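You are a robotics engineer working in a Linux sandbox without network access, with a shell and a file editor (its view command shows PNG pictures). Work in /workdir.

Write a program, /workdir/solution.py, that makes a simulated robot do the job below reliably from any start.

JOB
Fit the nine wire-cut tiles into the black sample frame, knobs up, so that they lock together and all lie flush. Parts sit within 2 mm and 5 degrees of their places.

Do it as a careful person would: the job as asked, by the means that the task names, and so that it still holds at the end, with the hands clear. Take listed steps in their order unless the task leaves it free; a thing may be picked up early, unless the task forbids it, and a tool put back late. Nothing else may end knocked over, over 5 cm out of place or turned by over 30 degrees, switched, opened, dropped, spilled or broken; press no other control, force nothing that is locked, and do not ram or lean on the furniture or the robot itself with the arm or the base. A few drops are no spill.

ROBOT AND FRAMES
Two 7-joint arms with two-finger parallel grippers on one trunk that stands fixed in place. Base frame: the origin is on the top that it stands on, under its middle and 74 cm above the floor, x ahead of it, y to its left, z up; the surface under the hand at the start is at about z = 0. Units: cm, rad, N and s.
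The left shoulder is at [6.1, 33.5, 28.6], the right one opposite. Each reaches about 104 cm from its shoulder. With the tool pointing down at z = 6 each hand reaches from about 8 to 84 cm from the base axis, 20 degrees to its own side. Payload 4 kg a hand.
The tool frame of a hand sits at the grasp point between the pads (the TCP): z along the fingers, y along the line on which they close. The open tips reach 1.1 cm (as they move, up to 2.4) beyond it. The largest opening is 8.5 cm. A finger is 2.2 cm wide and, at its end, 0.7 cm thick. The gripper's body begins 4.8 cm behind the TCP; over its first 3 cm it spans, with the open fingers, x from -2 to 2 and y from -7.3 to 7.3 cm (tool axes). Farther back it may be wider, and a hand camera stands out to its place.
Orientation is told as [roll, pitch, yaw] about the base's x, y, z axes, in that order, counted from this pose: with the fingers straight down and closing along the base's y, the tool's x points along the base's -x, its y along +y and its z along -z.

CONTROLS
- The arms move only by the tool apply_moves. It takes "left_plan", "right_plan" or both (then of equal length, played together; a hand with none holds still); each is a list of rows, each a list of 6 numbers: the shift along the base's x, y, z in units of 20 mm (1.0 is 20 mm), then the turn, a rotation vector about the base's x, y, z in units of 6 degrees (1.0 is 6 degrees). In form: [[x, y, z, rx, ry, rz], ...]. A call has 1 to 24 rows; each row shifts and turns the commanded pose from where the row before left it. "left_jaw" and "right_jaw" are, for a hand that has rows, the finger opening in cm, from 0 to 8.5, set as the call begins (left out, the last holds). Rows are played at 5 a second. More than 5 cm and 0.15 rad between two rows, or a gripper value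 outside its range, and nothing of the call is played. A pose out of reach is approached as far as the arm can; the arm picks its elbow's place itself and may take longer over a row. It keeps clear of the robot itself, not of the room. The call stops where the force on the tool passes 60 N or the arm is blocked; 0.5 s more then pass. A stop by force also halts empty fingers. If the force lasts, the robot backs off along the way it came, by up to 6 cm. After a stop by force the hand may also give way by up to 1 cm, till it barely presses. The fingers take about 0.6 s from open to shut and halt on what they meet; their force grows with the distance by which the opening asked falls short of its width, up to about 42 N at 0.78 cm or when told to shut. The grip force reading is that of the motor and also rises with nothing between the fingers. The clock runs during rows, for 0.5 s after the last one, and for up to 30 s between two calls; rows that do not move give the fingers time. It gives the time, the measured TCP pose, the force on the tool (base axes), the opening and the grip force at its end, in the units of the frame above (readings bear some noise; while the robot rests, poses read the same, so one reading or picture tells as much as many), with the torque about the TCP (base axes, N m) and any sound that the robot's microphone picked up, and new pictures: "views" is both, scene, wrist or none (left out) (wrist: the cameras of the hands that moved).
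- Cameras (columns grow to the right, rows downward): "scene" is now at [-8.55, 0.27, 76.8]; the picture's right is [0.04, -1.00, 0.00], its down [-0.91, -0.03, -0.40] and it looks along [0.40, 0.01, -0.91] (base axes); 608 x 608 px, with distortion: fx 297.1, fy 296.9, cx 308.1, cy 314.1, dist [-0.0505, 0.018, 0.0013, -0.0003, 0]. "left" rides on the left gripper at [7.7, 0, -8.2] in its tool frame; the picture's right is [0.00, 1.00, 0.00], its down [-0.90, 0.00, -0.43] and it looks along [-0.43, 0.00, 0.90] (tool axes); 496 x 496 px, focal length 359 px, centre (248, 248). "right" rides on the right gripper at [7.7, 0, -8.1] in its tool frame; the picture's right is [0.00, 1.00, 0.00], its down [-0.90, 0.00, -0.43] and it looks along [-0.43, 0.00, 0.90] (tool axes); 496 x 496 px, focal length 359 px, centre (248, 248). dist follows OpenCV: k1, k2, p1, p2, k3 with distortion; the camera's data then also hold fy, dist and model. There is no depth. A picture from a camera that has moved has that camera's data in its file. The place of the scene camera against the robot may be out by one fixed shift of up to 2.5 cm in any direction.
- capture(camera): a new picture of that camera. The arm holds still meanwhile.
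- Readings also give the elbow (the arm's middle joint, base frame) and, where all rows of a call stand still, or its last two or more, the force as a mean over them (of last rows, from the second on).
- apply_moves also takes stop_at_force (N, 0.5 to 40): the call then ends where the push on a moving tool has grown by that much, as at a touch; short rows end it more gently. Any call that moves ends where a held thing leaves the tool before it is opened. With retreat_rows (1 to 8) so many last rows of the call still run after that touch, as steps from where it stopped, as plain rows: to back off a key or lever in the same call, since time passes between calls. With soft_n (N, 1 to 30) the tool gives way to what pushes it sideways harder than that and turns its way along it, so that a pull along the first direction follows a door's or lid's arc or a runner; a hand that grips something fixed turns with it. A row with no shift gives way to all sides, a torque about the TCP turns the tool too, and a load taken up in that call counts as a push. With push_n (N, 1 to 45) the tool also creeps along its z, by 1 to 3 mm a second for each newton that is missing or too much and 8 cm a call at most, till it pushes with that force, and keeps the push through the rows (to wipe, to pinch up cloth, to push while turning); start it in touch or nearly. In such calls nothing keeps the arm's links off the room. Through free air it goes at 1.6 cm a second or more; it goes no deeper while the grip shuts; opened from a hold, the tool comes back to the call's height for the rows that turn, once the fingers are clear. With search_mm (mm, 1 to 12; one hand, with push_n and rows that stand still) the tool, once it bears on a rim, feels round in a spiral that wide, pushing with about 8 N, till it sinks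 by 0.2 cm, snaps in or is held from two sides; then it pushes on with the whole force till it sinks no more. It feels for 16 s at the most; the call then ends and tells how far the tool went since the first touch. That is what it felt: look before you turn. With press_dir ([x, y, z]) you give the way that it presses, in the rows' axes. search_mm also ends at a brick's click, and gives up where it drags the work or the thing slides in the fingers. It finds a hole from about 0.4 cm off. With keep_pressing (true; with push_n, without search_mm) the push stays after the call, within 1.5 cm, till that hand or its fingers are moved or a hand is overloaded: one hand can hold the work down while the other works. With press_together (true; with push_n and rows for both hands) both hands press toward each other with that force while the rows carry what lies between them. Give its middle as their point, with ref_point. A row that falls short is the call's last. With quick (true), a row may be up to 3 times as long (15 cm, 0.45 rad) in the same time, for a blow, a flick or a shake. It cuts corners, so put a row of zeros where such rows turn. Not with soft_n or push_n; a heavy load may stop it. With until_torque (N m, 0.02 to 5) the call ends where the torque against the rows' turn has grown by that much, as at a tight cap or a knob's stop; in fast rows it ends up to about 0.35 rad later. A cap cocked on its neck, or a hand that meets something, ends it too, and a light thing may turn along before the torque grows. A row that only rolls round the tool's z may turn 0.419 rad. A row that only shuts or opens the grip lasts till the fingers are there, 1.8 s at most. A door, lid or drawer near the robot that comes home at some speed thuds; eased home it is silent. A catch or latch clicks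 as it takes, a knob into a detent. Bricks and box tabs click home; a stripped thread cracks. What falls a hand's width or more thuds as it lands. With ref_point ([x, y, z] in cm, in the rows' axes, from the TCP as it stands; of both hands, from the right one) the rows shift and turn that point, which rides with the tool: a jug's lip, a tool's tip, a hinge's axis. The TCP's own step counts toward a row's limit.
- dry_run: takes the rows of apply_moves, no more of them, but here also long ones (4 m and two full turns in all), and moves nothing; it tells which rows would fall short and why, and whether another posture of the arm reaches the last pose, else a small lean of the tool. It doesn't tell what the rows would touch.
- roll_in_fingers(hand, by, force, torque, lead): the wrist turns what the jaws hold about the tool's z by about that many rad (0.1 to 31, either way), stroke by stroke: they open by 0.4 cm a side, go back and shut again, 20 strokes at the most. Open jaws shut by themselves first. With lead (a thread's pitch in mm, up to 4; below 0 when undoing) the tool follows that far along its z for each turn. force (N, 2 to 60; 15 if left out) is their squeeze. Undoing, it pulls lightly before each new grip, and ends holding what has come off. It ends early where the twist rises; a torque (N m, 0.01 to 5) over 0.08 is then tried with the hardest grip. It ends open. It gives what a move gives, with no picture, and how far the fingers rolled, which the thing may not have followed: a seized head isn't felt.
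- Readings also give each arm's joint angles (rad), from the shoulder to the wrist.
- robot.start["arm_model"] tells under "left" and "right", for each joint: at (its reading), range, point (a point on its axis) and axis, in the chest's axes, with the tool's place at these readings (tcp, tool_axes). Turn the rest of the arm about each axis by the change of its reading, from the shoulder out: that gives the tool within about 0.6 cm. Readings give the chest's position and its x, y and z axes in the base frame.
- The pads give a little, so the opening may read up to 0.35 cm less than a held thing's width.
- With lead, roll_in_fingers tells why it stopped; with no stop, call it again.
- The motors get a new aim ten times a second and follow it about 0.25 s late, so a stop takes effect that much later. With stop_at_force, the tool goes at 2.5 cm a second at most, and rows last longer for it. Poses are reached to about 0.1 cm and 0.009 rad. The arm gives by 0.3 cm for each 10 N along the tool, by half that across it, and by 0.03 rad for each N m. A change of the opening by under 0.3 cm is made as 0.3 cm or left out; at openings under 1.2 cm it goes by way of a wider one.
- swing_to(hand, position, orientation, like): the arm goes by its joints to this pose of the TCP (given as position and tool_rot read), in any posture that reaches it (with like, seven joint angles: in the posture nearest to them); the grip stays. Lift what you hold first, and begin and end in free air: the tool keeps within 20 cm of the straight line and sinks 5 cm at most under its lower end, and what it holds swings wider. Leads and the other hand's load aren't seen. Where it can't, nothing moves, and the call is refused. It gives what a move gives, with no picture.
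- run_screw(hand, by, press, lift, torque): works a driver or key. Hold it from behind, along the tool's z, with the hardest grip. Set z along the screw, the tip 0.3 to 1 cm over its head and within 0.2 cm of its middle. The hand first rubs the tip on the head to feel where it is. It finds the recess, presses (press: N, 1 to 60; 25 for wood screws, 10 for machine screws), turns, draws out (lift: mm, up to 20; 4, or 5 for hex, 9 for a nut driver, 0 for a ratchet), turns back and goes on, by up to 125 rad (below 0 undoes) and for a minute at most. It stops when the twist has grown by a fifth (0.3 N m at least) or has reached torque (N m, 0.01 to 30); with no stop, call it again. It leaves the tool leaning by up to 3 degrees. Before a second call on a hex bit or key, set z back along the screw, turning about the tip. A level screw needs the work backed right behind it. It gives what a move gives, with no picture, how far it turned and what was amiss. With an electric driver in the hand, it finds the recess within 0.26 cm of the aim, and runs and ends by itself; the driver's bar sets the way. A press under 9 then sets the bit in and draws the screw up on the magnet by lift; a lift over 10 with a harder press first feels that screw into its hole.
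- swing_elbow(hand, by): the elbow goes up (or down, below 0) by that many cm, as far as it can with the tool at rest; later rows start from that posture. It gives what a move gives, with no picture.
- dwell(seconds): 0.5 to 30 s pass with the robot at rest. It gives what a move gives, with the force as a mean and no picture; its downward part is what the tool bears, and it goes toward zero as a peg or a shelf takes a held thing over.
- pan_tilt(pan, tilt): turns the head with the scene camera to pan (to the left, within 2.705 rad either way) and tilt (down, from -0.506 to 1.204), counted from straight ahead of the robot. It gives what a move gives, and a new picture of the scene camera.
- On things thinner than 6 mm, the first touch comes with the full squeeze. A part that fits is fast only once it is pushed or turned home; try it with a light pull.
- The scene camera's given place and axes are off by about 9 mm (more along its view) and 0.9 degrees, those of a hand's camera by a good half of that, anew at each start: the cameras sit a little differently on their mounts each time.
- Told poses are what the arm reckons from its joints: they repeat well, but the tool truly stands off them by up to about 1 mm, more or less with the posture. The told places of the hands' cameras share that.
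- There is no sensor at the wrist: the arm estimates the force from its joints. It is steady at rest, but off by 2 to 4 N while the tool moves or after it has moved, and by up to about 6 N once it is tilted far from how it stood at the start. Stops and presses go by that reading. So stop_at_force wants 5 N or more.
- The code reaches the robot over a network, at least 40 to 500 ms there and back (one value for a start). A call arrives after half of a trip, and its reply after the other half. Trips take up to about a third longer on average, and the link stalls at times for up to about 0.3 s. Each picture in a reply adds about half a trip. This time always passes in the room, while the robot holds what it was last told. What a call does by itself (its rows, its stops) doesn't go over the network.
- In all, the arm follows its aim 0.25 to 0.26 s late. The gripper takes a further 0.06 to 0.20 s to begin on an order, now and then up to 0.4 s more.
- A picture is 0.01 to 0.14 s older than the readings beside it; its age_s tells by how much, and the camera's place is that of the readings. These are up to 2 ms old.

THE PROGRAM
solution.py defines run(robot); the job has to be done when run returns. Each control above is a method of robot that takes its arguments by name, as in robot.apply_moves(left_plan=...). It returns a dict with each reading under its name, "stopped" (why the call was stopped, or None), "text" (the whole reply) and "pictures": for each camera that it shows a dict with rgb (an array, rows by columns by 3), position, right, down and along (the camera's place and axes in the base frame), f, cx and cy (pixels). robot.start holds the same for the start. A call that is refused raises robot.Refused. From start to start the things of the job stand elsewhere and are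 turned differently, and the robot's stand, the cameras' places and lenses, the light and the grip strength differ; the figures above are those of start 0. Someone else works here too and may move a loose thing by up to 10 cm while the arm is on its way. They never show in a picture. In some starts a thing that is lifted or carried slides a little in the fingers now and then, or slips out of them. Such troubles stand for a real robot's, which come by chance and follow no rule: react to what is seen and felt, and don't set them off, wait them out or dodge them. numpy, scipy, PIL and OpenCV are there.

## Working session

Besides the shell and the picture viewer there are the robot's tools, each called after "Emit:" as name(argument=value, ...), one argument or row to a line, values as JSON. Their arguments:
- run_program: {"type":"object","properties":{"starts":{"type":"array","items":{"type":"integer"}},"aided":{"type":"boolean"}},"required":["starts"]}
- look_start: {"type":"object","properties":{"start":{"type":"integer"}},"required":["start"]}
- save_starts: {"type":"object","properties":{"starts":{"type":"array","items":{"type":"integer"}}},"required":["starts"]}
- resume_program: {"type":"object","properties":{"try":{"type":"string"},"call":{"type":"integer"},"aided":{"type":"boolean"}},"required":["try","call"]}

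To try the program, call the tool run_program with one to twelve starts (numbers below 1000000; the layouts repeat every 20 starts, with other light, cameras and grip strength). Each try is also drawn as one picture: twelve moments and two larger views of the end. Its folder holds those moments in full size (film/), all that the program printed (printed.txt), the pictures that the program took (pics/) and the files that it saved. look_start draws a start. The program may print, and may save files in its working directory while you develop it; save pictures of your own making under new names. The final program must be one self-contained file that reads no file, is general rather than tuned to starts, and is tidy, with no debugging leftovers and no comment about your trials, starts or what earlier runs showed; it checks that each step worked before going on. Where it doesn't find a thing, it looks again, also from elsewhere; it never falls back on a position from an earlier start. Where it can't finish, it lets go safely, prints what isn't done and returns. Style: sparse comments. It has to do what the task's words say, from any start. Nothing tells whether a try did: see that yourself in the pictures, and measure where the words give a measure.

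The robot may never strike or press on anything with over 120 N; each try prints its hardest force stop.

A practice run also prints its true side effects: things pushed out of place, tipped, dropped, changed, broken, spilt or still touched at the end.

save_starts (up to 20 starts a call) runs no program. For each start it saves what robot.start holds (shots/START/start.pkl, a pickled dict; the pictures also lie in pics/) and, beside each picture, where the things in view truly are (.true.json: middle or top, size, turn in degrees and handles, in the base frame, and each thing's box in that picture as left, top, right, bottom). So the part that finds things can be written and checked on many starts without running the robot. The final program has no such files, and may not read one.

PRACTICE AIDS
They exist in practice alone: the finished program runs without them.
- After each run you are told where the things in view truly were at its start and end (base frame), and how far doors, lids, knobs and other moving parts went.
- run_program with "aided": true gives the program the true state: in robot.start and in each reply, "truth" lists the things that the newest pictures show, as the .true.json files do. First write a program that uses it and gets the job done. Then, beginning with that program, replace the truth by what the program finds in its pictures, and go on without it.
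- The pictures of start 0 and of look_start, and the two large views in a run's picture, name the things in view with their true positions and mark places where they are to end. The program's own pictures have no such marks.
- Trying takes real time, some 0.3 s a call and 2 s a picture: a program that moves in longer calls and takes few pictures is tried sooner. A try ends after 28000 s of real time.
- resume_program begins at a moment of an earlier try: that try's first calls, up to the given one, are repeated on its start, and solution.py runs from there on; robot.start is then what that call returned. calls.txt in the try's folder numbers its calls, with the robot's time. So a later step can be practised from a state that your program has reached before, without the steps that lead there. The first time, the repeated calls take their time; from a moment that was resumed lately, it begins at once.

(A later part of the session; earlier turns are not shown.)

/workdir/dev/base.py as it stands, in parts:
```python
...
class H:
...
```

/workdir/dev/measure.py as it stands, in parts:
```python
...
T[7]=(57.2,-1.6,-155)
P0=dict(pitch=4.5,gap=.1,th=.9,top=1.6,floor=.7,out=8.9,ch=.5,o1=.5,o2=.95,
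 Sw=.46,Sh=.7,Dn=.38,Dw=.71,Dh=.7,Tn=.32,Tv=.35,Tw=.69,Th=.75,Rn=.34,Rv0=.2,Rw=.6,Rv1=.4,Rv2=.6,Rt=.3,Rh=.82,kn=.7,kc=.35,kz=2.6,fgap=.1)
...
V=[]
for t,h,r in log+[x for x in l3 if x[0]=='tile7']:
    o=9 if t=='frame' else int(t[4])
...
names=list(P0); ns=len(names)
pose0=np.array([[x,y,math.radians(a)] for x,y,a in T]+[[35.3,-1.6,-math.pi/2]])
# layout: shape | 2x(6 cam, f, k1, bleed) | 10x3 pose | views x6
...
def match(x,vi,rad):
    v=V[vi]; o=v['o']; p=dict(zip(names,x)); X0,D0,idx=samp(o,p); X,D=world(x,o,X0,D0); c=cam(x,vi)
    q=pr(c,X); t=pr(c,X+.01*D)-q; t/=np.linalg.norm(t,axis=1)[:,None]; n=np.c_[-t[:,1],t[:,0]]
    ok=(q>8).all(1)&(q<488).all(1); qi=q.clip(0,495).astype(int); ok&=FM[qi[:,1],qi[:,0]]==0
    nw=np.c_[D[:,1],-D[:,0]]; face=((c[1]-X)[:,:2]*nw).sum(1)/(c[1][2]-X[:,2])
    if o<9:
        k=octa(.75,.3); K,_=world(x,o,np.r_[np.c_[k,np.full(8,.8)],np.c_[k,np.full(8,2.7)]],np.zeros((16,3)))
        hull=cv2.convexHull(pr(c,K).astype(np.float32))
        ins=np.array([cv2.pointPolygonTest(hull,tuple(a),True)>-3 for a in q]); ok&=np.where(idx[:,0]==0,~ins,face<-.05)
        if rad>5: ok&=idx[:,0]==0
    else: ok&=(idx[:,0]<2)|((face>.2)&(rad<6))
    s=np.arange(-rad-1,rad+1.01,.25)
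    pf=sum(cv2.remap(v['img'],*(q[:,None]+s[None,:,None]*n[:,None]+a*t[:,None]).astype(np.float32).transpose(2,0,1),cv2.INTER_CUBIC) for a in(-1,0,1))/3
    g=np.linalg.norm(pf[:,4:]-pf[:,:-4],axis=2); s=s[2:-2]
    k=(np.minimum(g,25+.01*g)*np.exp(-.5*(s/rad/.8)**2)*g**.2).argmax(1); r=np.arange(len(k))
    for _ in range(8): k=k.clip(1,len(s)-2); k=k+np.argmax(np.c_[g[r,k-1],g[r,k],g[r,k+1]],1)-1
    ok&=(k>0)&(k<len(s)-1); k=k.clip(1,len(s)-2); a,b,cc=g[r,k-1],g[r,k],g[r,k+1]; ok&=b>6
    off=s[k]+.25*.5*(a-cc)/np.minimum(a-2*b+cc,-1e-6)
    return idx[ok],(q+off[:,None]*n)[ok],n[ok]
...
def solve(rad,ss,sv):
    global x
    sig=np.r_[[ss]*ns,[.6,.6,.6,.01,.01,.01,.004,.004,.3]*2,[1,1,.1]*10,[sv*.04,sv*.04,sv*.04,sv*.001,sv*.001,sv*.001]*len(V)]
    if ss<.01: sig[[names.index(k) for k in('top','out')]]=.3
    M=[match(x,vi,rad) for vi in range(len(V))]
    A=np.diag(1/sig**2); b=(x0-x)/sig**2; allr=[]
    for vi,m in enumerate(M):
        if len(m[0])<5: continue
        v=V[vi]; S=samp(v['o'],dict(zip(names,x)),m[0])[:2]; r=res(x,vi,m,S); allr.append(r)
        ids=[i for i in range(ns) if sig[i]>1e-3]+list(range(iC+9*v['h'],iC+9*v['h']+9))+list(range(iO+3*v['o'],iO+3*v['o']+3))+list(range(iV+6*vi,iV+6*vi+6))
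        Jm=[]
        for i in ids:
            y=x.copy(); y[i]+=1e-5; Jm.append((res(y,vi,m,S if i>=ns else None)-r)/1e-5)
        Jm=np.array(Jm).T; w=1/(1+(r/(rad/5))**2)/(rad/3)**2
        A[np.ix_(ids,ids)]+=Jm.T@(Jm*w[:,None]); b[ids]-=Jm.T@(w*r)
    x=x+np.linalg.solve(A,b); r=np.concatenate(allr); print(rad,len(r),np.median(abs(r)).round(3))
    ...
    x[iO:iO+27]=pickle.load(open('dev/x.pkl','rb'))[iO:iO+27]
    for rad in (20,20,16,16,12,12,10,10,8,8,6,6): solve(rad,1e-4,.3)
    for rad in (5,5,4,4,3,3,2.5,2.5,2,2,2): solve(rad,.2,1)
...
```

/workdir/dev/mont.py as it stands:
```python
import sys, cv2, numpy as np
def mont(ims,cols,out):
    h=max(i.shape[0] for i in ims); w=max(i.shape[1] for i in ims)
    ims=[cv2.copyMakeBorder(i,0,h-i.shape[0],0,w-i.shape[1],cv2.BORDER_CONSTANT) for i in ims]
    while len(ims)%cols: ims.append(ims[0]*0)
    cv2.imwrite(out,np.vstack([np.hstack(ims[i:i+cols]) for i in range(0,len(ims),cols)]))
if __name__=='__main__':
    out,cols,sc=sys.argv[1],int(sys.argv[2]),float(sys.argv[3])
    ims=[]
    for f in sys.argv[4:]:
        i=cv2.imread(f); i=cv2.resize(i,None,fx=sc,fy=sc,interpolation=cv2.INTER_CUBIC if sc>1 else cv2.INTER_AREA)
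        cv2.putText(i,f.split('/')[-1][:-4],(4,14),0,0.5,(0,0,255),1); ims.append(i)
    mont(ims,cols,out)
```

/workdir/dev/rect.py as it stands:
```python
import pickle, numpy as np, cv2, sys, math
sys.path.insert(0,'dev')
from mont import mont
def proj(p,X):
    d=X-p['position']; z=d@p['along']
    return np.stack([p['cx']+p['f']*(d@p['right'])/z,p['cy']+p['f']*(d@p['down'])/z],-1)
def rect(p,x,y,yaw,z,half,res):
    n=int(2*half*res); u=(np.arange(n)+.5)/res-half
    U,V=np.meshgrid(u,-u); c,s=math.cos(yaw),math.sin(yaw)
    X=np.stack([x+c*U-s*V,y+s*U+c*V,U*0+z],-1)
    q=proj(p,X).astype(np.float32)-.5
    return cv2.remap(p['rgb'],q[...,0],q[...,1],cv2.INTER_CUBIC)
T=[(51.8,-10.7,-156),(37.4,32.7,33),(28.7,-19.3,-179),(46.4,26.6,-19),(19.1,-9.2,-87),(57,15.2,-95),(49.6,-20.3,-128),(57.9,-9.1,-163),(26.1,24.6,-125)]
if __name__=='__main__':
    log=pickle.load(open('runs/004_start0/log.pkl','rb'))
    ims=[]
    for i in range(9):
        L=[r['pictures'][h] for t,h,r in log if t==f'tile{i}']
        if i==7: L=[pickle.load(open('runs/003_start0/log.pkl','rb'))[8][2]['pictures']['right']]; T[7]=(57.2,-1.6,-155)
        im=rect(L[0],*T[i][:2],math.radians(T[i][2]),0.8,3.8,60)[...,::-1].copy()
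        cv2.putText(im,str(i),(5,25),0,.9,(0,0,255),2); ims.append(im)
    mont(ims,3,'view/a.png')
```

Emit:
run_program(
  starts=[0],
)

```text
start 0: the program ran to its end; ended at 157 s after 103 calls; force stops 0; side effects: none; picture: runs/005_start0/film.png
truly, at the start (base frame, cm): steel tile middle [51.8, -10.7, 1.4], turned -156.0 degrees; brass tile middle [37.4, 32.7, 1.4], turned 33.0 degrees; steel tile middle [28.7, -19.3, 1.4], turned -179.0 degrees; brass tile middle [46.4, 26.6, 1.4], turned -19.0 degrees; copper tile middle [19.1, -9.2, 1.4], turned -87.0 degrees; brass tile middle [57.0, 15.2, 1.4], turned -95.0 degrees; steel tile middle [49.6, -20.3, 1.4], turned -128.0 degrees; brass tile middle [57.2, -1.6, 1.4], turned -155.0 degrees; steel tile middle [26.1, 24.6, 1.4], turned -125.0 degrees
truly, at the end (base frame, cm): steel tile middle [51.8, -10.7, 1.4], turned -156.0 degrees; brass tile middle [37.4, 32.7, 1.4], turned 33.0 degrees; steel tile middle [28.7, -19.3, 1.4], turned -179.0 degrees; brass tile middle [46.4, 26.6, 1.4], turned -19.0 degrees; copper tile middle [19.1, -9.2, 1.4], turned -87.0 degrees; brass tile middle [57.0, 15.2, 1.4], turned -95.0 degrees; steel tile middle [49.6, -20.3, 1.4], turned -128.0 degrees; brass tile middle [57.2, -1.6, 1.4], turned -155.0 degrees; steel tile middle [26.1, 24.6, 1.4], turned -125.0 degrees; wire carton middle [63.0, 45.0, 2.3], turned -96.0 degrees
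table [(2.8, 1.89), (2.64, 2.49), (2.55, 2.82), (2.41, 2.73), (2.39, 5.2), (2.39, 8.27), (2.39, 10.88), (2.39, 15.81)]
floor [(3.5, 2.46), (3.39, 2.13), (3.29, 1.88), (3.16, 4.45), (3.16, 6.6), (3.16, 8.73), (3.16, 10.84), (3.16, 13.0)]
rim [(4.59, 2.65), (4.49, 2.65), (4.41, 2.93), (4.28, 4.22), (4.27, 8.06), (4.27, 10.62), (4.27, 12.96)]
table [(2.73, 1.93), (2.65, 2.3), (2.53, 2.54), (2.37, 3.28), (2.37, 5.72), (2.36, 8.39), (2.36, 10.84), (2.36, 15.55)]
knob [(5.51, 0.77), (5.42, 1.0), (5.18, 1.17), (5.09, 1.27), (5.07, 3.18), (5.07, 6.42), (5.07, 8.75), (5.07, 10.96), (5.07, 13.21)]
time_s: 111.9
left_position: [46.2, 26.27, 3.53]
left_tool_rot: [-0.004, 0.002, 1.236]
left_ft_force: [0.7, 0.4, 5.5]
left_mean force: [0.9, 0.75, 3.88]
left_wrist_torque: [0.1, 0.24, 0.1]
left_grip_width: 1.41
left_grip_force: 41.9
left_joint angles: [0.003, 0.67, -0.225, 1.979, 0.278, 0.518, 1.484]
left_elbow: [31.99, 33.49, 6
[1, 0, 0] [[30.09, -1.94, 5.47], [30.09, -1.94, 5.47], [30.09, -1.94, 5.47], [30.09, -1.94, 5.47], [30.09, -1.94, 5.47], [30.18, -1.95, 5.49]]
[-1, 0, 0] [[30.18, -1.95, 5.49], [30.18, -1.95, 5.49], [30.06, -1.93, 5.44], [30.07, -1.94, 5.45], [30.07, -1.94, 5.45], [30.07, -1.94, 5.45]]
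[0, 1, 0] [[30.07, -1.94, 5.45], [30.07, -1.94, 5.45], [30.07, -1.94, 5.45], [30.07, -1.94, 5.45], [30.07, -1.87, 5.46], [30.06, -1.87, 5.45]]
[0, -1, 0] [[30.06, -1.87, 5.46], [30.06, -1.87, 5.45], [30.07, -1.95, 5.41], [30.07, -1.95, 5.45], [30.07, -1.94, 5.45], [30.07, -1.94, 5.45]]
[[-20, -8, 0, 0, 0, 0]] every row is in reach ['stopped', 'text', 'every row is in reach', 'pictures']
[[-21, -8, -4, 0, 0, 0], [0, -2, 0, 0, 0, 0]] left hand would fall short: row 1, 2 (row 1: joint 4 at its end (1 is at the shoulder); short by 16.0 cm and 0.0 rad; no clear posture reaches the last pose from here; it does with the tool turned by [-0.105, 0.244, 0.0] rad about the base axes) ['stopped', 'text', 'left hand would fall short', 'pictures']
[[-14, 6, -4, 0, 0, 0]] left hand would fall short: row 1 (row 1: joint 4 at its end (1 is at the shoulder); short by 11.1 cm and 0.0 rad; no clear posture reaches the last pose from here; it does with the tool turned by [-0.489, 0.175, 0.0] rad about the base axes) ['stopped', 'text', 'left hand would fall short', 'pictures']
[[0, 0, 0, 0, 0, 45]] every row is in reach ['stopped', 'text', 'every row is in reach', 'pictures']
```

```bash
cd /workdir && python3 - <<'E'
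import sys; sys.path.insert(0,'dev')
import pickle, cv2
from mont import mont
log=pickle.load(open('runs/005_start0/log.pkl','rb'))
ims=[r['pictures'][h]['rgb'][...,::-1].copy() for t,h,r in log[7:]]
mont(ims,3,'view/a.png')
E
cd /workdir && python3 - <<'E'
s=open('dev/measure.py').read()
s=s.replace("for t,h,r in log+[x","l5=pickle.load(open('runs/005_start0/log.pkl','rb'))\nfor t,h,r in log+l5[:7]+[x for x in l3 if x[0]=='frame']+[x")
s=s.replace("th=.9,top=1.6,floor=.7","th=1.0,top=1.9,floor=.8").replace("ch=.5,","ch=.8,").replace("[35.3,-1.6,","[34.53,-2.02,")
s=s.replace("if ss<.01: sig[[names.index(k) for k in('top','out')]]=.3","sig[[names.index(k) for k in('top','floor')]]=1e-4\n    if len(sys.argv)>1: sig[[iC+6,iC+7,iC+15,iC+16]]=1e-6")
s=s.replace("((face>.2)&(rad<6))","False")
s=s.replace("(20,20,16,16,12,12,10,10,8,8,6,6)","(12,10,8,8,6,6)")
open('dev/measure.py','w').write(s)
E
cp view/a.png view/b.png; for a in "" fix; do python3 dev/measure.py $a | sed 's/np.float64//g' | tail -17 | sed -n '1,6p;16,17p'; done
```

```text
2 22046 0.179
2 21907 0.17
2 21982 0.166
{'pitch': (4.412), 'gap': (0.132), 'th': (1.056), 'top': (1.9), 'floor': (0.8), 'out': (8.879), 'ch': (0.805), 'o1': (0.502), 'o2': (0.905), 'Sw': (0.45), 'Sh': (0.701), 'Dn': (0.379), 'Dw': (0.709), 'Dh': (0.7), 'Tn': (0.323), 'Tv': (0.351), 'Tw': (0.68), 'Th': (0.753), 'Rn': (0.324), 'Rv0': (0.136), 'Rw': (0.581), 'Rv1': (0.374), 'Rv2': (0.606), 'Rt': (0.295), 'Rh': (0.82), 'kn': (0.696), 'kc': (0.298), 'kz': (2.561), 'fgap': (0.197)}
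[[-0.4414 -0.2836 -0.2738  0.0075  0.0125  0.002  -0.0053 -0.0025  0.4444]
 [ 0.4544  0.2266  0.5594 -0.0024 -0.0015 -0.0025 -0.0036 -0.0026  0.5211]]
 [ 34.541  -2.019  -1.573]]
[0.0349 0.033  0.0435 0.0007 0.0004 0.0003]
2 21988 0.178
2 21907 0.169
2 21995 0.167
{'pitch': (4.408), 'gap': (0.132), 'th': (1.082), 'top': (1.9), 'floor': (0.8), 'out': (8.868), 'ch': (0.808), 'o1': (0.502), 'o2': (0.905), 'Sw': (0.45), 'Sh': (0.7), 'Dn': (0.379), 'Dw': (0.711), 'Dh': (0.699), 'Tn': (0.322), 'Tv': (0.352), 'Tw': (0.679), 'Th': (0.752), 'Rn': (0.324), 'Rv0': (0.131), 'Rw': (0.581), 'Rv1': (0.38), 'Rv2': (0.605), 'Rt': (0.294), 'Rh': (0.819), 'kn': (0.696), 'kc': (0.299), 'kz': (2.582), 'fgap': (0.189)}
[[-0.4162 -0.2786 -0.3576  0.0077  0.0134  0.003  -0.     -0.      0.4518]
 [ 0.4521  0.2321  0.5024 -0.0024 -0.0018 -0.0015 -0.     -0.      0.5165]]
 [ 34.554  -2.015  -1.572]]
[0.0342 0.0357 0.0447 0.0007 0.0005 0.0004]
```

View /workdir/view/b.png

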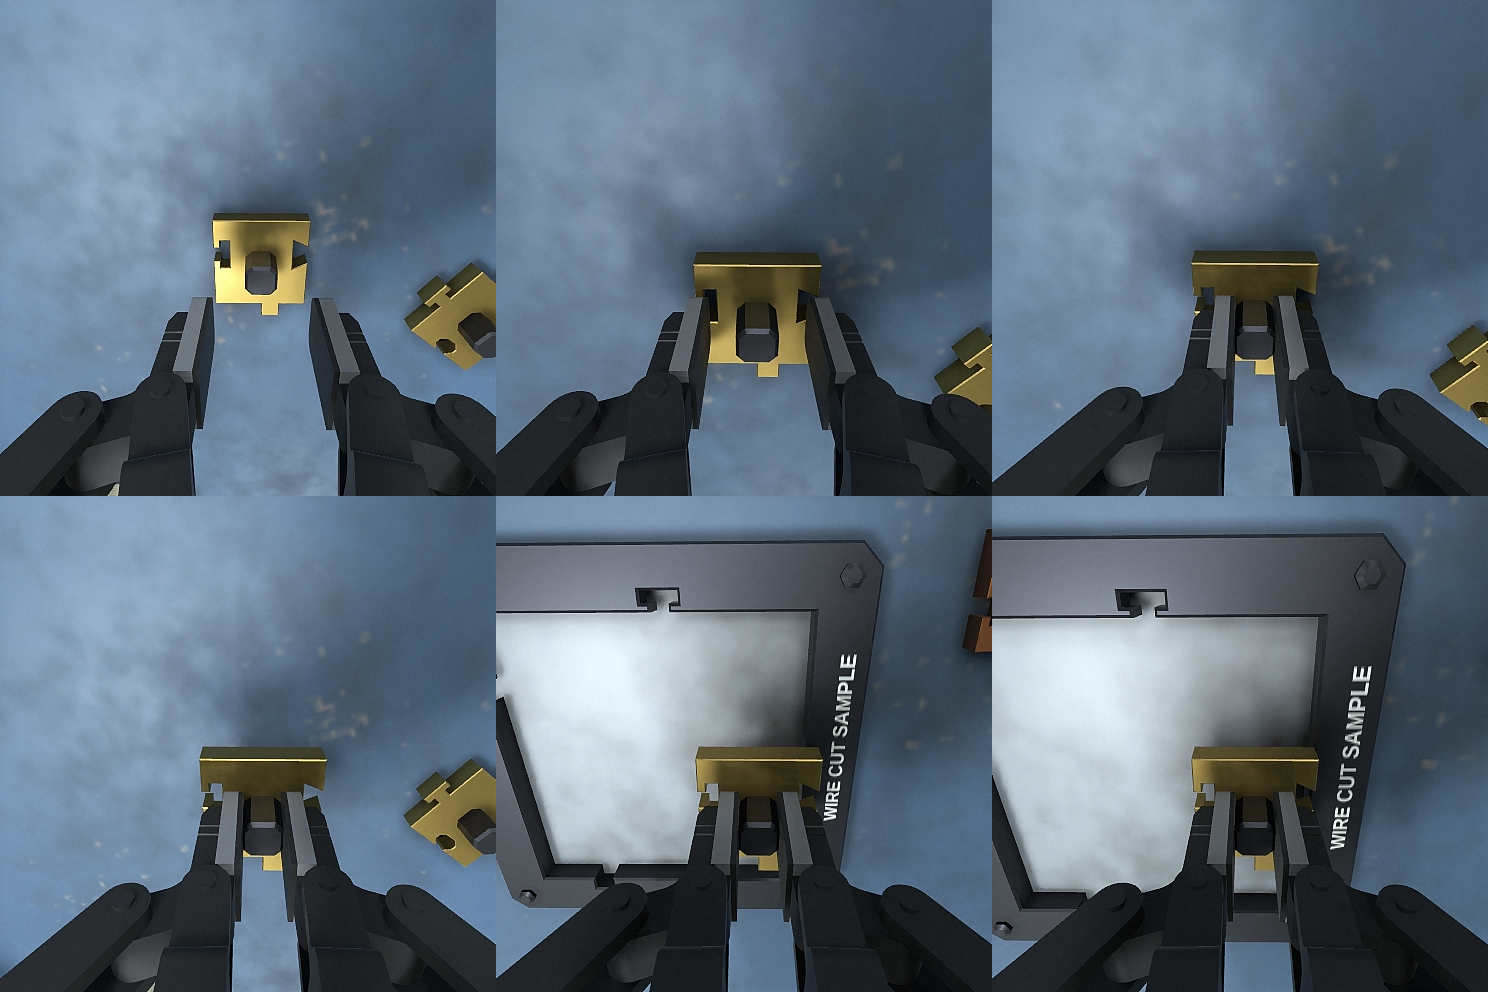

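```bash
cd /workdir
python3 dev/mont.py view/a.png 2 1 shots/2/pics/000_scene.png shots/8/pics/000_scene.png
```

```text
(no output)
```

View /workdir/view/a.png

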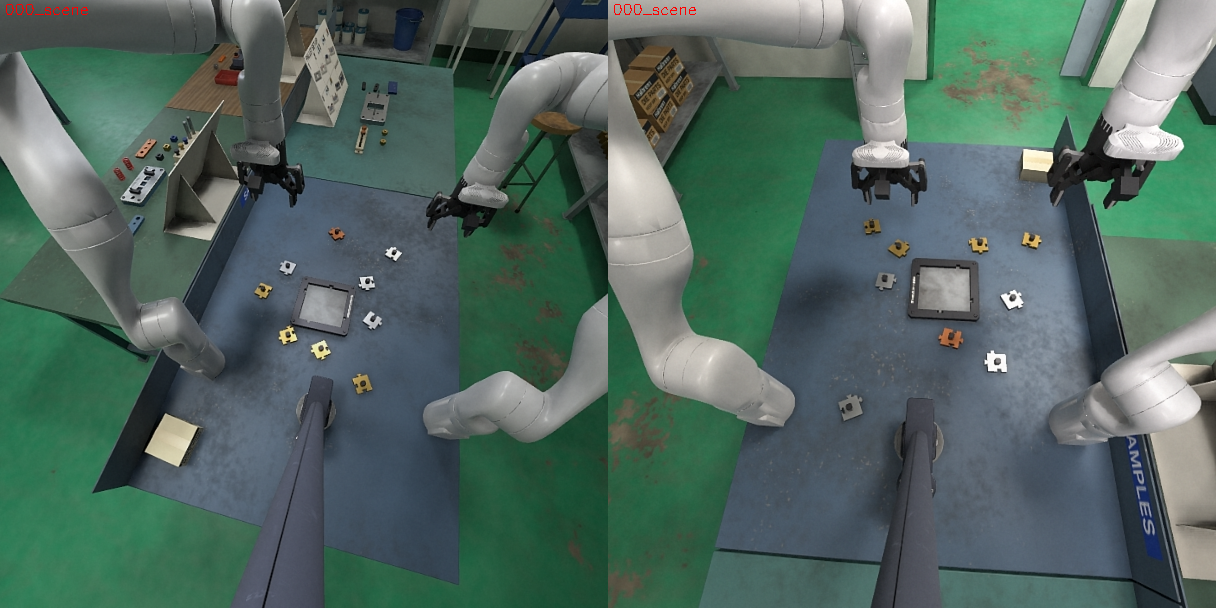

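```bash
mkdir -p /workdir/src && cd /workdir && cat > src/a_vision.py <<'E'
"""Fit nine interlocking tiles into the sample frame, guided by the hand cameras.

Poses are 4x4 matrices in cm. A hand's pose has z up along the gripper and its camera toward -x.
"""
import itertools
import math

import cv2
import numpy as np
from numpy.linalg import inv, norm
from scipy.optimize import least_squares
from scipy.spatial.transform import Rotation

PITCH, TILE_PLAY, FRAME_PLAY = 4.41, 0.055, 0.09
THICK, KNOB_TOP, KNOB_WIDTH = 1.1, 2.7, 1.4
FLOOR, RIM, FRAME_HALF = 0.8, 1.9, 8.87
CELLS = list(itertools.product((-1, 0, 1), repeat=2))
SIDES = np.array([[1.0, 0], [0, 1], [-1, 0], [0, -1]])
EAST, NORTH, WEST, SOUTH = range(4)

# The cut: half profiles as (along the side, outward), and each tab's cell, side and offset.
SQUARE = [(0.45, 0), (0.45, 0.70)]
DOVETAIL = [(0.38, 0), (0.71, 0.70)]
TEE = [(0.32, 0), (0.32, 0.35), (0.68, 0.35), (0.68, 0.75)]
ROUND = [(0.32, 0), (0.32, 0.13), (0.58, 0.38), (0.58, 0.60), (0.29, 0.82)]
TABS = [
    ((-1, -1), SOUTH, ROUND, 0.9), ((-1, -1), EAST, DOVETAIL, -0.5),
    ((0, -1), NORTH, SQUARE, -0.5),
    ((1, -1), WEST, TEE, -0.5), ((1, -1), NORTH, ROUND, 0.5),
    ((-1, 0), SOUTH, TEE, 0),
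    ((0, 0), WEST, ROUND, 0), ((0, 0), EAST, DOVETAIL, 0.5),
    ((1, 0), EAST, TEE, -0.9), ((1, 0), NORTH, SQUARE, 0),
    ((-1, 1), SOUTH, DOVETAIL, 0), ((-1, 1), WEST, SQUARE, -0.9),
    ((0, 1), SOUTH, TEE, -0.5), ((0, 1), WEST, SQUARE, 0.5),
    ((1, 1), NORTH, DOVETAIL, -0.9), ((1, 1), WEST, ROUND, -0.5),
]

# How far a fit may move from its guess: x, y, z and the turns about them.
LEVEL = np.array([1, 1, 0.05, 0.003, 0.003, 0.2])
FREE = np.array([1, 1, 1, 0.2, 0.2, 0.2])
KNOWN = np.array([0.1, 0.1, 0.06, 0.002, 0.002, 0.005])


def pose(x=0.0, y=0.0, z=0.0, yaw=0.0, pitch=0.0):
    return twist([x, y, z, 0, 0, yaw]) @ twist([0, 0, 0, 0, pitch, 0])


def twist(v):
    place = np.eye(4)
    place[:3, :3] = Rotation.from_rotvec(v[3:]).as_matrix()
    place[:3, 3] = v[:3]
    return place


def untwist(place):
    return np.r_[place[:3, 3], Rotation.from_matrix(place[:3, :3]).as_rotvec()]


def apply(place, points):
    return np.asarray(points, float) @ place[:3, :3].T + place[:3, 3]


def raised(place, by):
    return pose(z=by) @ place


def heading(place):
    return math.atan2(place[1, 0] - place[0, 1], place[0, 0] + place[1, 1])


def tilt(place):
    return math.acos(np.clip(place[2, 2], -1, 1))


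def wrap(angle):
    return (angle + math.pi) % math.tau - math.pi


def box(xs, ys, zs):
    return np.array(list(itertools.product(xs, ys, zs)), float)


def cell_pose(cell):
    return pose(cell[0] * PITCH, cell[1] * PITCH, FLOOR)


def outline(cell, half, grow, tabs=TABS):
    """Anticlockwise outline of the square about a cell, with the tabs and sockets on it."""
    centre = np.array(cell) * PITCH
    corners = []
    for side, out in enumerate(SIDES):
        along = SIDES[(side + 1) % 4]
        corners.append(half * (out - along))
        for owner, way, profile, offset in tabs:
            root = (owner + SIDES[way] / 2) * PITCH + abs(SIDES[way - 1]) * offset - centre
            if way % 2 == side % 2 and abs(root @ out - half) < 0.01 and abs(root @ along) < half:
                whole = [(-u, v) for u, v in profile] + profile[::-1]
                corners += [root + u * along + v * SIDES[way] for u, v in whole]
    corners = np.array(corners)
    run = np.roll(corners, -1, 0) - corners
    after = run[:, ::-1] * [1, -1] / norm(run, axis=1)[:, None]
    before = np.roll(after, 1, 0)
    return corners + grow * (after + before) / (1 + (after * before).sum(1))[:, None]


def octagon(half, chamfer):
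    return np.array([half * SIDES[s] + k * (half - chamfer) * SIDES[(s + 1) % 4]
                     for s in range(4) for k in (-1, 1)])


def edge_points(corners, z, step, facing=0, bright=0, shortest=0.25):
    """Rows of x, y, z, direction, facing and bright along an outline.

    facing: 1 or -1 for an edge that counts only where its wall faces the camera or is turned away.
    bright: 1 for an edge that is brighter on its inner side.
    """
    rows = []
    for a, b in zip(corners, np.roll(corners, -1, 0)):
        length = norm(b - a)
        if length >= shortest:
            way, count = (b - a) / length, max(1, round((length - 0.16) / step))
            for at in 0.08 + (length - 0.16) * (np.arange(count) + 0.5) / count:
                rows.append([*(a + at * way), z, *way, facing, bright])
    return np.array(rows)


class Model:
    """Edges of a body, and the tops of the knobs that may hide them."""

    def __init__(self, *edges, knobs=()):
        self.edges = np.vstack(edges)
        self.knobs = knobs


def tile_model(corners, *more):
    return Model(edge_points(corners, THICK, 0.12),
                 edge_points(octagon(KNOB_WIDTH / 2, 0.3), KNOB_TOP - 0.12, 0.15, facing=-1),
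                 *more, knobs=[(0, 0, KNOB_TOP)])


OUTLINES = {cell: outline(cell, PITCH / 2, -TILE_PLAY) for cell in CELLS}
BLANK = tile_model(outline((0, 0), PITCH / 2, -TILE_PLAY, tabs=()))
TILES = {cell: tile_model(c) for cell, c in OUTLINES.items()}
HELD = {cell: tile_model(c, edge_points(c, 0, 0.15, facing=1, shortest=0.6))
        for cell, c in OUTLINES.items()}
POCKET = outline((0, 0), 1.5 * PITCH, FRAME_PLAY)[::-1]
OUTSIDE = octagon(FRAME_HALF, 0.8)
FRAME_SHAPE = Model(edge_points(POCKET, RIM, 0.3, -1, shortest=1),
                    edge_points(POCKET, FLOOR, 0.3, 1, shortest=1),
                    edge_points(OUTSIDE, RIM, 0.3, -1))
SOCKETS = Model(*[e[abs(e[:, :2]).max(1) > 1.5 * PITCH + 0.2]
                  for e in [edge_points(POCKET, RIM, 0.1)]])


def frame_model(placed):
    """The frame's top edges, with the tiles that lie in it (their poses by cell)."""
    parts = [edge_points(c, RIM, 0.25, facing) for c in (POCKET, OUTSIDE) for facing in (-1, 1)]
    for cell, place in placed.items():
        middle = place[:2, 3]
        parts[:2] = [e[abs(e[:, :2] - middle).max(1) > PITCH / 2 + 0.95] for e in parts[:2]]
        parts.append(edge_points(OUTLINES[cell] @ place[:2, :2].T + middle, RIM, 0.25, bright=1))
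    return Model(*parts, knobs=[(*p[:2, 3], FLOOR + KNOB_TOP) for p in placed.values()])


class View:
    """A picture with its camera; mount corrects the camera's told pose."""

    def __init__(self, picture, mount=np.eye(4)):
        axes = np.array([picture[k] for k in ("right", "down", "along")], float).T
        self.told = twist([*picture["position"], *Rotation.from_matrix(axes).as_rotvec()])
        self.pose = self.told @ mount
        self.focal = np.array([picture["f"], picture.get("fy", picture["f"])])
        self.centre = np.array([picture["cx"], picture["cy"]]) - 0.5
        self.radial = picture.get("dist", (0, 0))[:2]
        self.image = cv2.GaussianBlur(np.float32(picture["rgb"]), (0, 0), 0.7)
        self.grain = np.median(norm(self.image[2:] - self.image[:-2], axis=2)) / 2
        self.free = np.zeros(self.image.shape[:2], np.uint8)
        self.free[3:-3, 3:-3] = 1

    def project(self, points):
        local = (points - self.pose[:3, 3]) @ self.pose[:3, :3]
        flat = local[..., :2] / np.maximum(local[..., 2:], 0.1)
        r2 = np.minimum((flat ** 2).sum(-1, keepdims=True), 3)
        return self.centre + self.focal * flat * (1 + self.radial[0] * r2 + self.radial[1] * r2 ** 2)

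    def read(self, pixels, layer=None):
        at = np.float32(pixels.clip(-9, 2000))
        return cv2.remap(self.image if layer is None else layer, at, None, cv2.INTER_LINEAR)

    def hide(self, points):
        hull = cv2.convexHull(np.int32(self.project(points)))
        cv2.fillConvexPoly(self.free, hull, 0)
        cv2.polylines(self.free, [hull], True, 0, 5)

    def hide_fingers(self, hand, opening):
        gap = opening / 2
        pad = box((-1.1, 1.1), (gap, gap + 0.75), (-2.4, 1.5))
        knuckle = box((-1.4, 1.4), (gap, gap + 2.4), (1.4, 3))
        back = np.vstack([box((-0.8, 0.8), (gap, gap + 1.4), (-1.2,)), knuckle * [0.6, 1, 1]])
        link = np.vstack([knuckle, box((-2, 2), (0, 7.3), (5,))])
        for part, mirror in itertools.product((pad, back, link), (1, -1)):
            self.hide(apply(hand, part * [1, mirror, 1]))

    def flatten(self, plane, half, res):
        """The picture as it lies on a plane, where that is in sight, and the grid's coordinates."""
        axis = np.arange(-half, half, 1 / res)
        x, y = np.meshgrid(axis, axis)
        pixels = self.project(apply(plane, np.dstack([x, y, 0 * x])))
        return self.read(pixels), self.read(pixels, self.free), axis


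def trace(view, model, place, radius):
    """The model's points in sight, their normals in the picture and the way to the nearest edge."""
    points, way, facing, bright = np.split(model.edges, [3, 5, 6], axis=1)
    eye = apply(inv(place), view.pose[:3, 3])
    ray = (eye - points)[:, :2] / (eye[2] - points[:, 2:])
    slope = ray[:, :1] * way[:, 1:] - ray[:, 1:] * way[:, :1]
    keep = np.where(facing > 0, slope > 0.15, (facing == 0) | (slope < 0.02))[:, 0]
    for x, y, top in model.knobs:
        to_knob, below = [x, y] - points[:, :2], top - points[:, 2]
        rise = ((to_knob * ray).sum(1) / ((ray ** 2).sum(1) + 1e-9)).clip(0, below)
        keep &= (norm(to_knob - ray * rise[:, None], axis=1) > 0.95) | (below < 0.3)
    pixels = view.project(apply(place, points))
    keep &= view.read(pixels[None], view.free)[0] > 0
    points, way, bright, pixels = points[keep], way[keep], bright[keep], pixels[keep]
    if not keep.any():
        return points, pixels, pixels, np.zeros(0)
    along = view.project(apply(place, points + 0.01 * np.c_[way, 0 * bright])) - pixels
    along /= norm(along, axis=1)[:, None]
    normal = along[:, ::-1] * [-1, 1]
    steps = np.arange(-radius - 1, radius + 1.1, 0.5)
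    line = pixels[:, None] + steps[:, None] * normal[:, None]
    profile = sum(view.read(line + k * along[:, None]) for k in (-1, 0, 1)) / 3
    change = profile[:, 2:] - profile[:, :-2]
    strength = norm(change, axis=2) * ((bright == 0) | (change.sum(2) < 0))
    before, middle, after = strength[:, :-2], strength[:, 1:-1], strength[:, 2:]
    peak = (middle >= before) & (middle > after) & (middle > 1.5 + 1.5 * view.grain)
    merit = peak * np.sqrt(middle) * np.exp(-(steps[2:-2] / radius) ** 2)
    best = np.arange(len(points)), merit.argmax(1)
    bend = np.minimum(before[best] - 2 * middle[best] + after[best], -1e-6)
    offset = steps[2:-2][best[1]] + 0.25 * (before[best] - after[best]) / bend
    return points, pixels, normal, np.where(peak[best], offset, np.inf)


def support(views, model, place):
    """The share of the model's visible edge points that lie on an edge of the pictures."""
    offsets = np.concatenate([trace(view, model, place, 2.5)[3] for view in views])
    return np.exp(-(offsets / 1.3) ** 4).sum() / max(len(offsets), 25)


def fit(views, model, guess, spread, radii=(5, 3, 2, 2), pivot=None, start=np.zeros(6)):
    """Move a model from its guessed pose onto the edges; spread counts in the pivot's axes."""
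    pivot = guess if pivot is None else pivot
    local, v = inv(pivot) @ guess, np.array(start, float)
    for radius in radii:
        place = pivot @ twist(v) @ local
        nudged = [pivot @ twist(v + 1e-4 * unit) @ local for unit in np.eye(6)]
        slopes, offsets = [], []
        for view in views:
            points, pixels, normal, offset = trace(view, model, place, radius)
            found = np.isfinite(offset)
            slopes.append(np.array([((view.project(apply(p, points)) - pixels) * normal).sum(1)
                                    for p in nudged]).T[found] / 1e-4)
            offsets.append(offset[found])
        slopes, offsets, step = np.vstack(slopes), np.concatenate(offsets), np.zeros(6)
        for scale in (radius / 2, radius / 3, radius / 4):
            weight = 1 / (1 + ((offsets - slopes @ step) / scale) ** 2) / (radius / 2) ** 2
            step = np.linalg.solve(slopes.T @ (slopes * weight[:, None]) + np.diag(spread ** -2.0),
                                   slopes.T @ (weight * offsets) - v / spread ** 2)
        v += step
    return pivot @ twist(v) @ local


def spot_frame(view, around, half):
    """Score and rough pose (up to quarter turns) of a light square in a dark border."""
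    res = 3
    plane = pose(*around, 1.3)
    image, seen, axis = view.flatten(plane, half + 11, res)
    shade = np.log(image.mean(2) + 10)
    shade[seen == 0] = np.median(shade[seen > 0]) if seen.any() else 0
    x, y = np.meshgrid(*[np.arange(-11 * res, 11 * res + 1) / res] * 2)
    best = (0, plane)
    for yaw in np.radians(np.arange(0, 90, 3)):
        c, s = math.cos(yaw), math.sin(yaw)
        ring = np.maximum(abs(c * x + s * y), abs(c * y - s * x))
        pattern = np.select([ring < 5, ring < 1.5 * PITCH, ring < FRAME_HALF, ring < 10.5],
                            [0.3, 1, -1.2, 0.4], 0)
        scores = cv2.matchTemplate(shade, np.float32(pattern), cv2.TM_CCOEFF_NORMED)
        _, score, _, (col, row) = cv2.minMaxLoc(scores)
        if score > best[0]:
            best = score, pose(*around) @ pose(axis[col] + 11, axis[row] + 11, 0, yaw)
    return best


def spot_tiles(view, plane, half, res=5):
    """Scores and rough poses of squares with a dark knob that stand on a plane, best first."""
    image, seen, axis = view.flatten(plane @ pose(z=THICK), half, res)
    tops = view.flatten(plane @ pose(z=KNOB_TOP - 0.2), half, res)[0]
    image = cv2.GaussianBlur(image, (0, 0), 0.7)
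    slope = (cv2.Sobel(image, -1, 1, 0) + 1j * cv2.Sobel(image, -1, 0, 1)) / 8
    field = (slope ** 2).sum(2)
    field *= cv2.erode(seen, np.ones((5, 5))) / (abs(field) + 25)
    size = math.ceil(3.2 * res)
    yaws, scores = np.radians(np.arange(0, 90, 7.5)), []
    sides = BLANK.edges[BLANK.edges[:, 2] == THICK]
    for yaw in yaws:
        at = (sides[:, 0] + 1j * sides[:, 1]) * np.exp(1j * yaw) * res + size * (1 + 1j)
        kernel = np.zeros((2 * size + 1,) * 2, complex)
        np.add.at(kernel, (np.int32(at.imag.round()), np.int32(at.real.round())),
                  -((sides[:, 3] + 1j * sides[:, 4]) * np.exp(1j * yaw)) ** 2 / len(sides))
        scores.append(sum(cv2.filter2D(np.float32(part(field)), -1, np.float32(part(kernel)))
                          for part in (np.real, np.imag)))
    reach = np.hypot(*np.meshgrid(*[np.arange(-size, size + 1) / res] * 2))
    knob, plate = [cv2.filter2D(layer.mean(2), -1, np.float32(mask / mask.sum())) + 5
                   for layer, mask in ((tops, reach < 0.5), (image, abs(reach - 1.6) < 0.4))]
    score = np.max(scores, 0) + 0.4 * np.clip(np.log(plate / knob) / 0.5 - 1, -1, 0)
    peaks = np.argwhere((score == cv2.dilate(score, np.ones((3 * res,) * 2))) & (score > 0.25))
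    turn = yaws[np.argmax(scores, 0)]
    spots = [(score[r, c], plane @ pose(axis[c], axis[r], 0, turn[r, c])) for r, c in peaks]
    return sorted(spots, key=lambda spot: -spot[0])


def identify(views, guess, spread):
    """Which tile stands at a rough pose: its cell, pose, support and lead over the next reading."""
    square = fit(views, BLANK, guess, spread, (6, 4, 3))
    turned = [square @ pose(yaw=k * math.pi / 2) for k in range(4)]
    readings = sorted(((support(views, TILES[cell], place), cell, k)
                       for cell in CELLS for k, place in enumerate(turned)), reverse=True)
    refined = []
    for _, cell, k in readings[:3]:
        place = fit(views, TILES[cell], turned[k], spread, (3, 2, 2))
        refined.append((support(views, TILES[cell], place), cell, place))
    (score, cell, place), (second, _, _), _ = sorted(refined, key=lambda r: -r[0])
    return cell, place, score, score - second


def see_frame(view, around, half, known=None):
    """The frame's pose in a view of all of it, or None."""
    score, rough = spot_frame(view, around, half)
    if score < 0.4:
        return None
    place = fit([view], FRAME_SHAPE, rough, FREE * [1, 1, 1, 0.1, 0.1, 1], (10, 8, 6, 4, 3))
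    turned = [fit([view], frame_model({}), place @ pose(yaw=k * math.pi / 2), FREE, (3, 2, 2))
              for k in range(4)]
    if known is not None:
        place = min(turned, key=lambda p: abs(wrap(heading(p) - heading(known))))
    else:
        second, first = sorted((support([view], SOCKETS, p), k) for k, p in enumerate(turned))[2:]
        if first[0] - second[0] < 0.15:
            return None
        place = turned[first[1]]
    return place if support([view], frame_model({}), place) > 0.5 else None


def calibrate(sightings):
    """The camera's mount correction and the frame's pose, from (view, frame pose seen) pairs."""
    marks = box((-7, 7), (-7, 7), (RIM,))

    def rays(camera, place):
        local = apply(inv(camera) @ place, marks)
        return local[:, :2] / local[:, 2:]

    def errors(v):
        frame = pose(v[6], v[7], 0, v[8])
        misses = [rays(view.told @ twist(v[:6]), frame) - rays(view.pose, seen)
                  for view, seen in sightings]
        return np.r_[np.ravel(misses) / 0.002, v[:3] / 0.5, v[3:6] / 0.01]

    first = sightings[0][1]
    result = least_squares(errors, np.r_[np.zeros(6), first[:2, 3], heading(first)])
    v = result.x
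    return twist(v[:6]), pose(v[6], v[7], 0, v[8]), np.sqrt(np.mean(result.fun[:-6] ** 2))
E
cat > dev/t2.py <<'E'
import sys,pickle,json,time; sys.path[:0]=['src','dev']
from a_vision import *
from mont import mont
def hand(r,h): 
    T=np.eye(4); T[:3,:3]=Rotation.from_euler('xyz',r[h+'_tool_rot']).as_matrix(); T[:3,3]=r[h+'_position']; return T
for s in range(20):
    d=pickle.load(open(f'shots/{s}/start.pkl','rb')); tr=[t for t in json.load(open(f'shots/{s}/pics/000_scene.true.json'))['things'] if 'tile' in t['name']]
    P=np.array([t['centre'][:2] for t in tr]); v=View(d['pictures']['scene']); t0=time.time()
    sc,F=spot_frame(v,(35,0),30); sp=spot_tiles(v,pose(*F[:2,3]),52,4)
    lab=[(x,norm(P-p[:2,3],axis=1).min()<3.5) for x,p in sp]
    good=[x for x,g in lab if g]; bad=[x for x,g in lab if not g]
    out=f"{s} fr {sc:.2f} {F[:2,3].round(0)} {math.degrees(heading(F)):.0f} | good {len(good)} min {min(good):.2f} bad {len(bad)} {np.round(bad[:3],2)} far {norm(P-F[:2,3],axis=1).max():.0f}|"
    for h in('left','right'):
        v=View(d['pictures'][h]); H=hand(d,h); v.hide_fingers(H,8.5)
        for x,p in spot_tiles(v,pose(*H[:2,3]),32)[:8]:
            i=norm(P-p[:2,3],axis=1).argmin(); real=norm(P[i]-p[:2,3])<2.5
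            c,pl,su,lead=identify([v],p,LEVEL*[1,1,10,3,3,1])
            ok=real and c==CELLS[i] and abs(wrap(heading(pl)-math.radians(tr[i]['yaw'])))<.1
            if real or su>.6: out+=f" {'' if ok else 'WRONG' if real else 'FALSE'}{su*100:.0f}/{lead*100:.0f}"
    print(out,f'{time.time()-t0:.1f}s')
E
python3 dev/t2.py
```

```text
0 fr 0.53 [34. -3.] 0 | good 9 min 0.53 bad 11 [0.46 0.4  0.39] far 36| 99/7 99/5 99/7 100/9 99/9 98/7 99/7 FALSE65/4 0.9s
1 fr 0.41 [34. 11.] 87 | good 9 min 0.56 bad 6 [0.34 0.32 0.32] far 30| 98/5 100/11 98/8 97/9 100/12 100/9 FALSE96/1 0.8s
2 fr 0.49 [29.  6.] 0 | good 8 min 0.47 bad 11 [0.65 0.38 0.37] far 36| 99/11 100/10 98/3 99/9 100/7 FALSE69/4 0.8s
3 fr 0.45 [36.  2.] 87 | good 9 min 0.53 bad 5 [0.47 0.47 0.46] far 33| 99/9 97/5 FALSE84/3 FALSE71/5 FALSE71/4 FALSE70/3 FALSE71/1 0.9s
4 fr 0.44 [35.  5.] 3 | good 9 min 0.52 bad 7 [0.45 0.38 0.37] far 35| 99/7 99/12 WRONG87/6 FALSE63/5 FALSE65/2 FALSE77/0 FALSE63/0 FALSE62/1 0.9s
5 fr 0.45 [35. -9.] 0 | good 8 min 0.45 bad 16 [0.81 0.44 0.38] far 36| 100/12 100/17 100/8 100/6 WRONG85/3 99/9 97/4 0.8s
6 fr 0.44 [23. 15.] 3 | good 9 min 0.58 bad 10 [0.4  0.36 0.36] far 32| 100/9 100/10 99/9 99/9 100/10 100/10 FALSE74/0 FALSE69/0 FALSE71/1 0.9s
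7 fr 0.51 [25. -2.] 87 | good 9 min 0.54 bad 12 [0.61 0.43 0.42] far 36| 100/8 FALSE77/6 FALSE65/0 100/7 FALSE64/1 0.8s
8 fr 0.61 [36. -4.] 0 | good 9 min 0.48 bad 13 [0.44 0.4  0.4 ] far 35| 100/13 99/11 97/7 97/3 100/7 99/7 98/8 100/12 0.9s
9 fr 0.48 [33. -2.] 87 | good 9 min 0.49 bad 3 [0.42 0.35 0.3 ] far 38| 99/9 98/14 99/15 100/7 100/10 0.8s
10 fr 0.58 [33. -9.] 0 | good 9 min 0.46 bad 20 [0.48 0.43 0.41] far 36| 97/8 99/7 97/5 99/6 98/8 0.7s
11 fr 0.48 [33.  7.] 0 | good 9 min 0.56 bad 7 [0.48 0.44 0.42] far 41| 99/9 99/13 98/10 99/5 FALSE72/2 FALSE62/2 93/20 FALSE69/4 FALSE62/1 0.9s
12 fr 0.50 [30.  8.] 0 | good 11 min 0.26 bad 11 [0.61 0.58 0.47] far 35| 100/11 100/8 100/9 100/12 100/4 100/11 FALSE63/2 FALSE70/3 FALSE79/6 WRONG82/0 FALSE73/0 0.9s
13 fr 0.50 [29. -1.] 0 | good 9 min 0.51 bad 3 [0.45 0.44 0.41] far 33| 100/10 100/5 WRONG67/4 99/9 FALSE64/3 1.0s
14 fr 0.45 [35.  0.] 3 | good 8 min 0.53 bad 8 [0.59 0.46 0.37] far 39| 98/12 100/10 100/8 0.7s
15 fr 0.52 [35. 11.] 87 | good 5 min 0.55 bad 10 [0.7  0.68 0.62] far 30| 100/11 99/14 100/12 99/8 100/7 0.8s
16 fr 0.50 [31.  3.] 3 | good 9 min 0.46 bad 3 [0.4  0.29 0.29] far 30| 99/10 100/8 100/9 WRONG66/1 99/9 99/10 FALSE67/2 0.8s
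17 fr 0.42 [28. -1.] 87 | good 9 min 0.53 bad 6 [0.43 0.36 0.35] far 35| 100/12 99/7 100/9 0.7s
18 fr 0.47 [21.  2.] 0 | good 9 min 0.57 bad 15 [0.44 0.38 0.37] far 38| 99/11 100/10 84/3 FALSE61/4 WRONG72/1 0.9s
19 fr 0.53 [30.  3.] 0 | good 9 min 0.47 bad 10 [0.46 0.45 0.44] far 35| 100/10 99/7 98/10 99/12 FALSE64/5 100/10 FALSE79/0 FALSE66/1 FALSE68/3 0.8s
```

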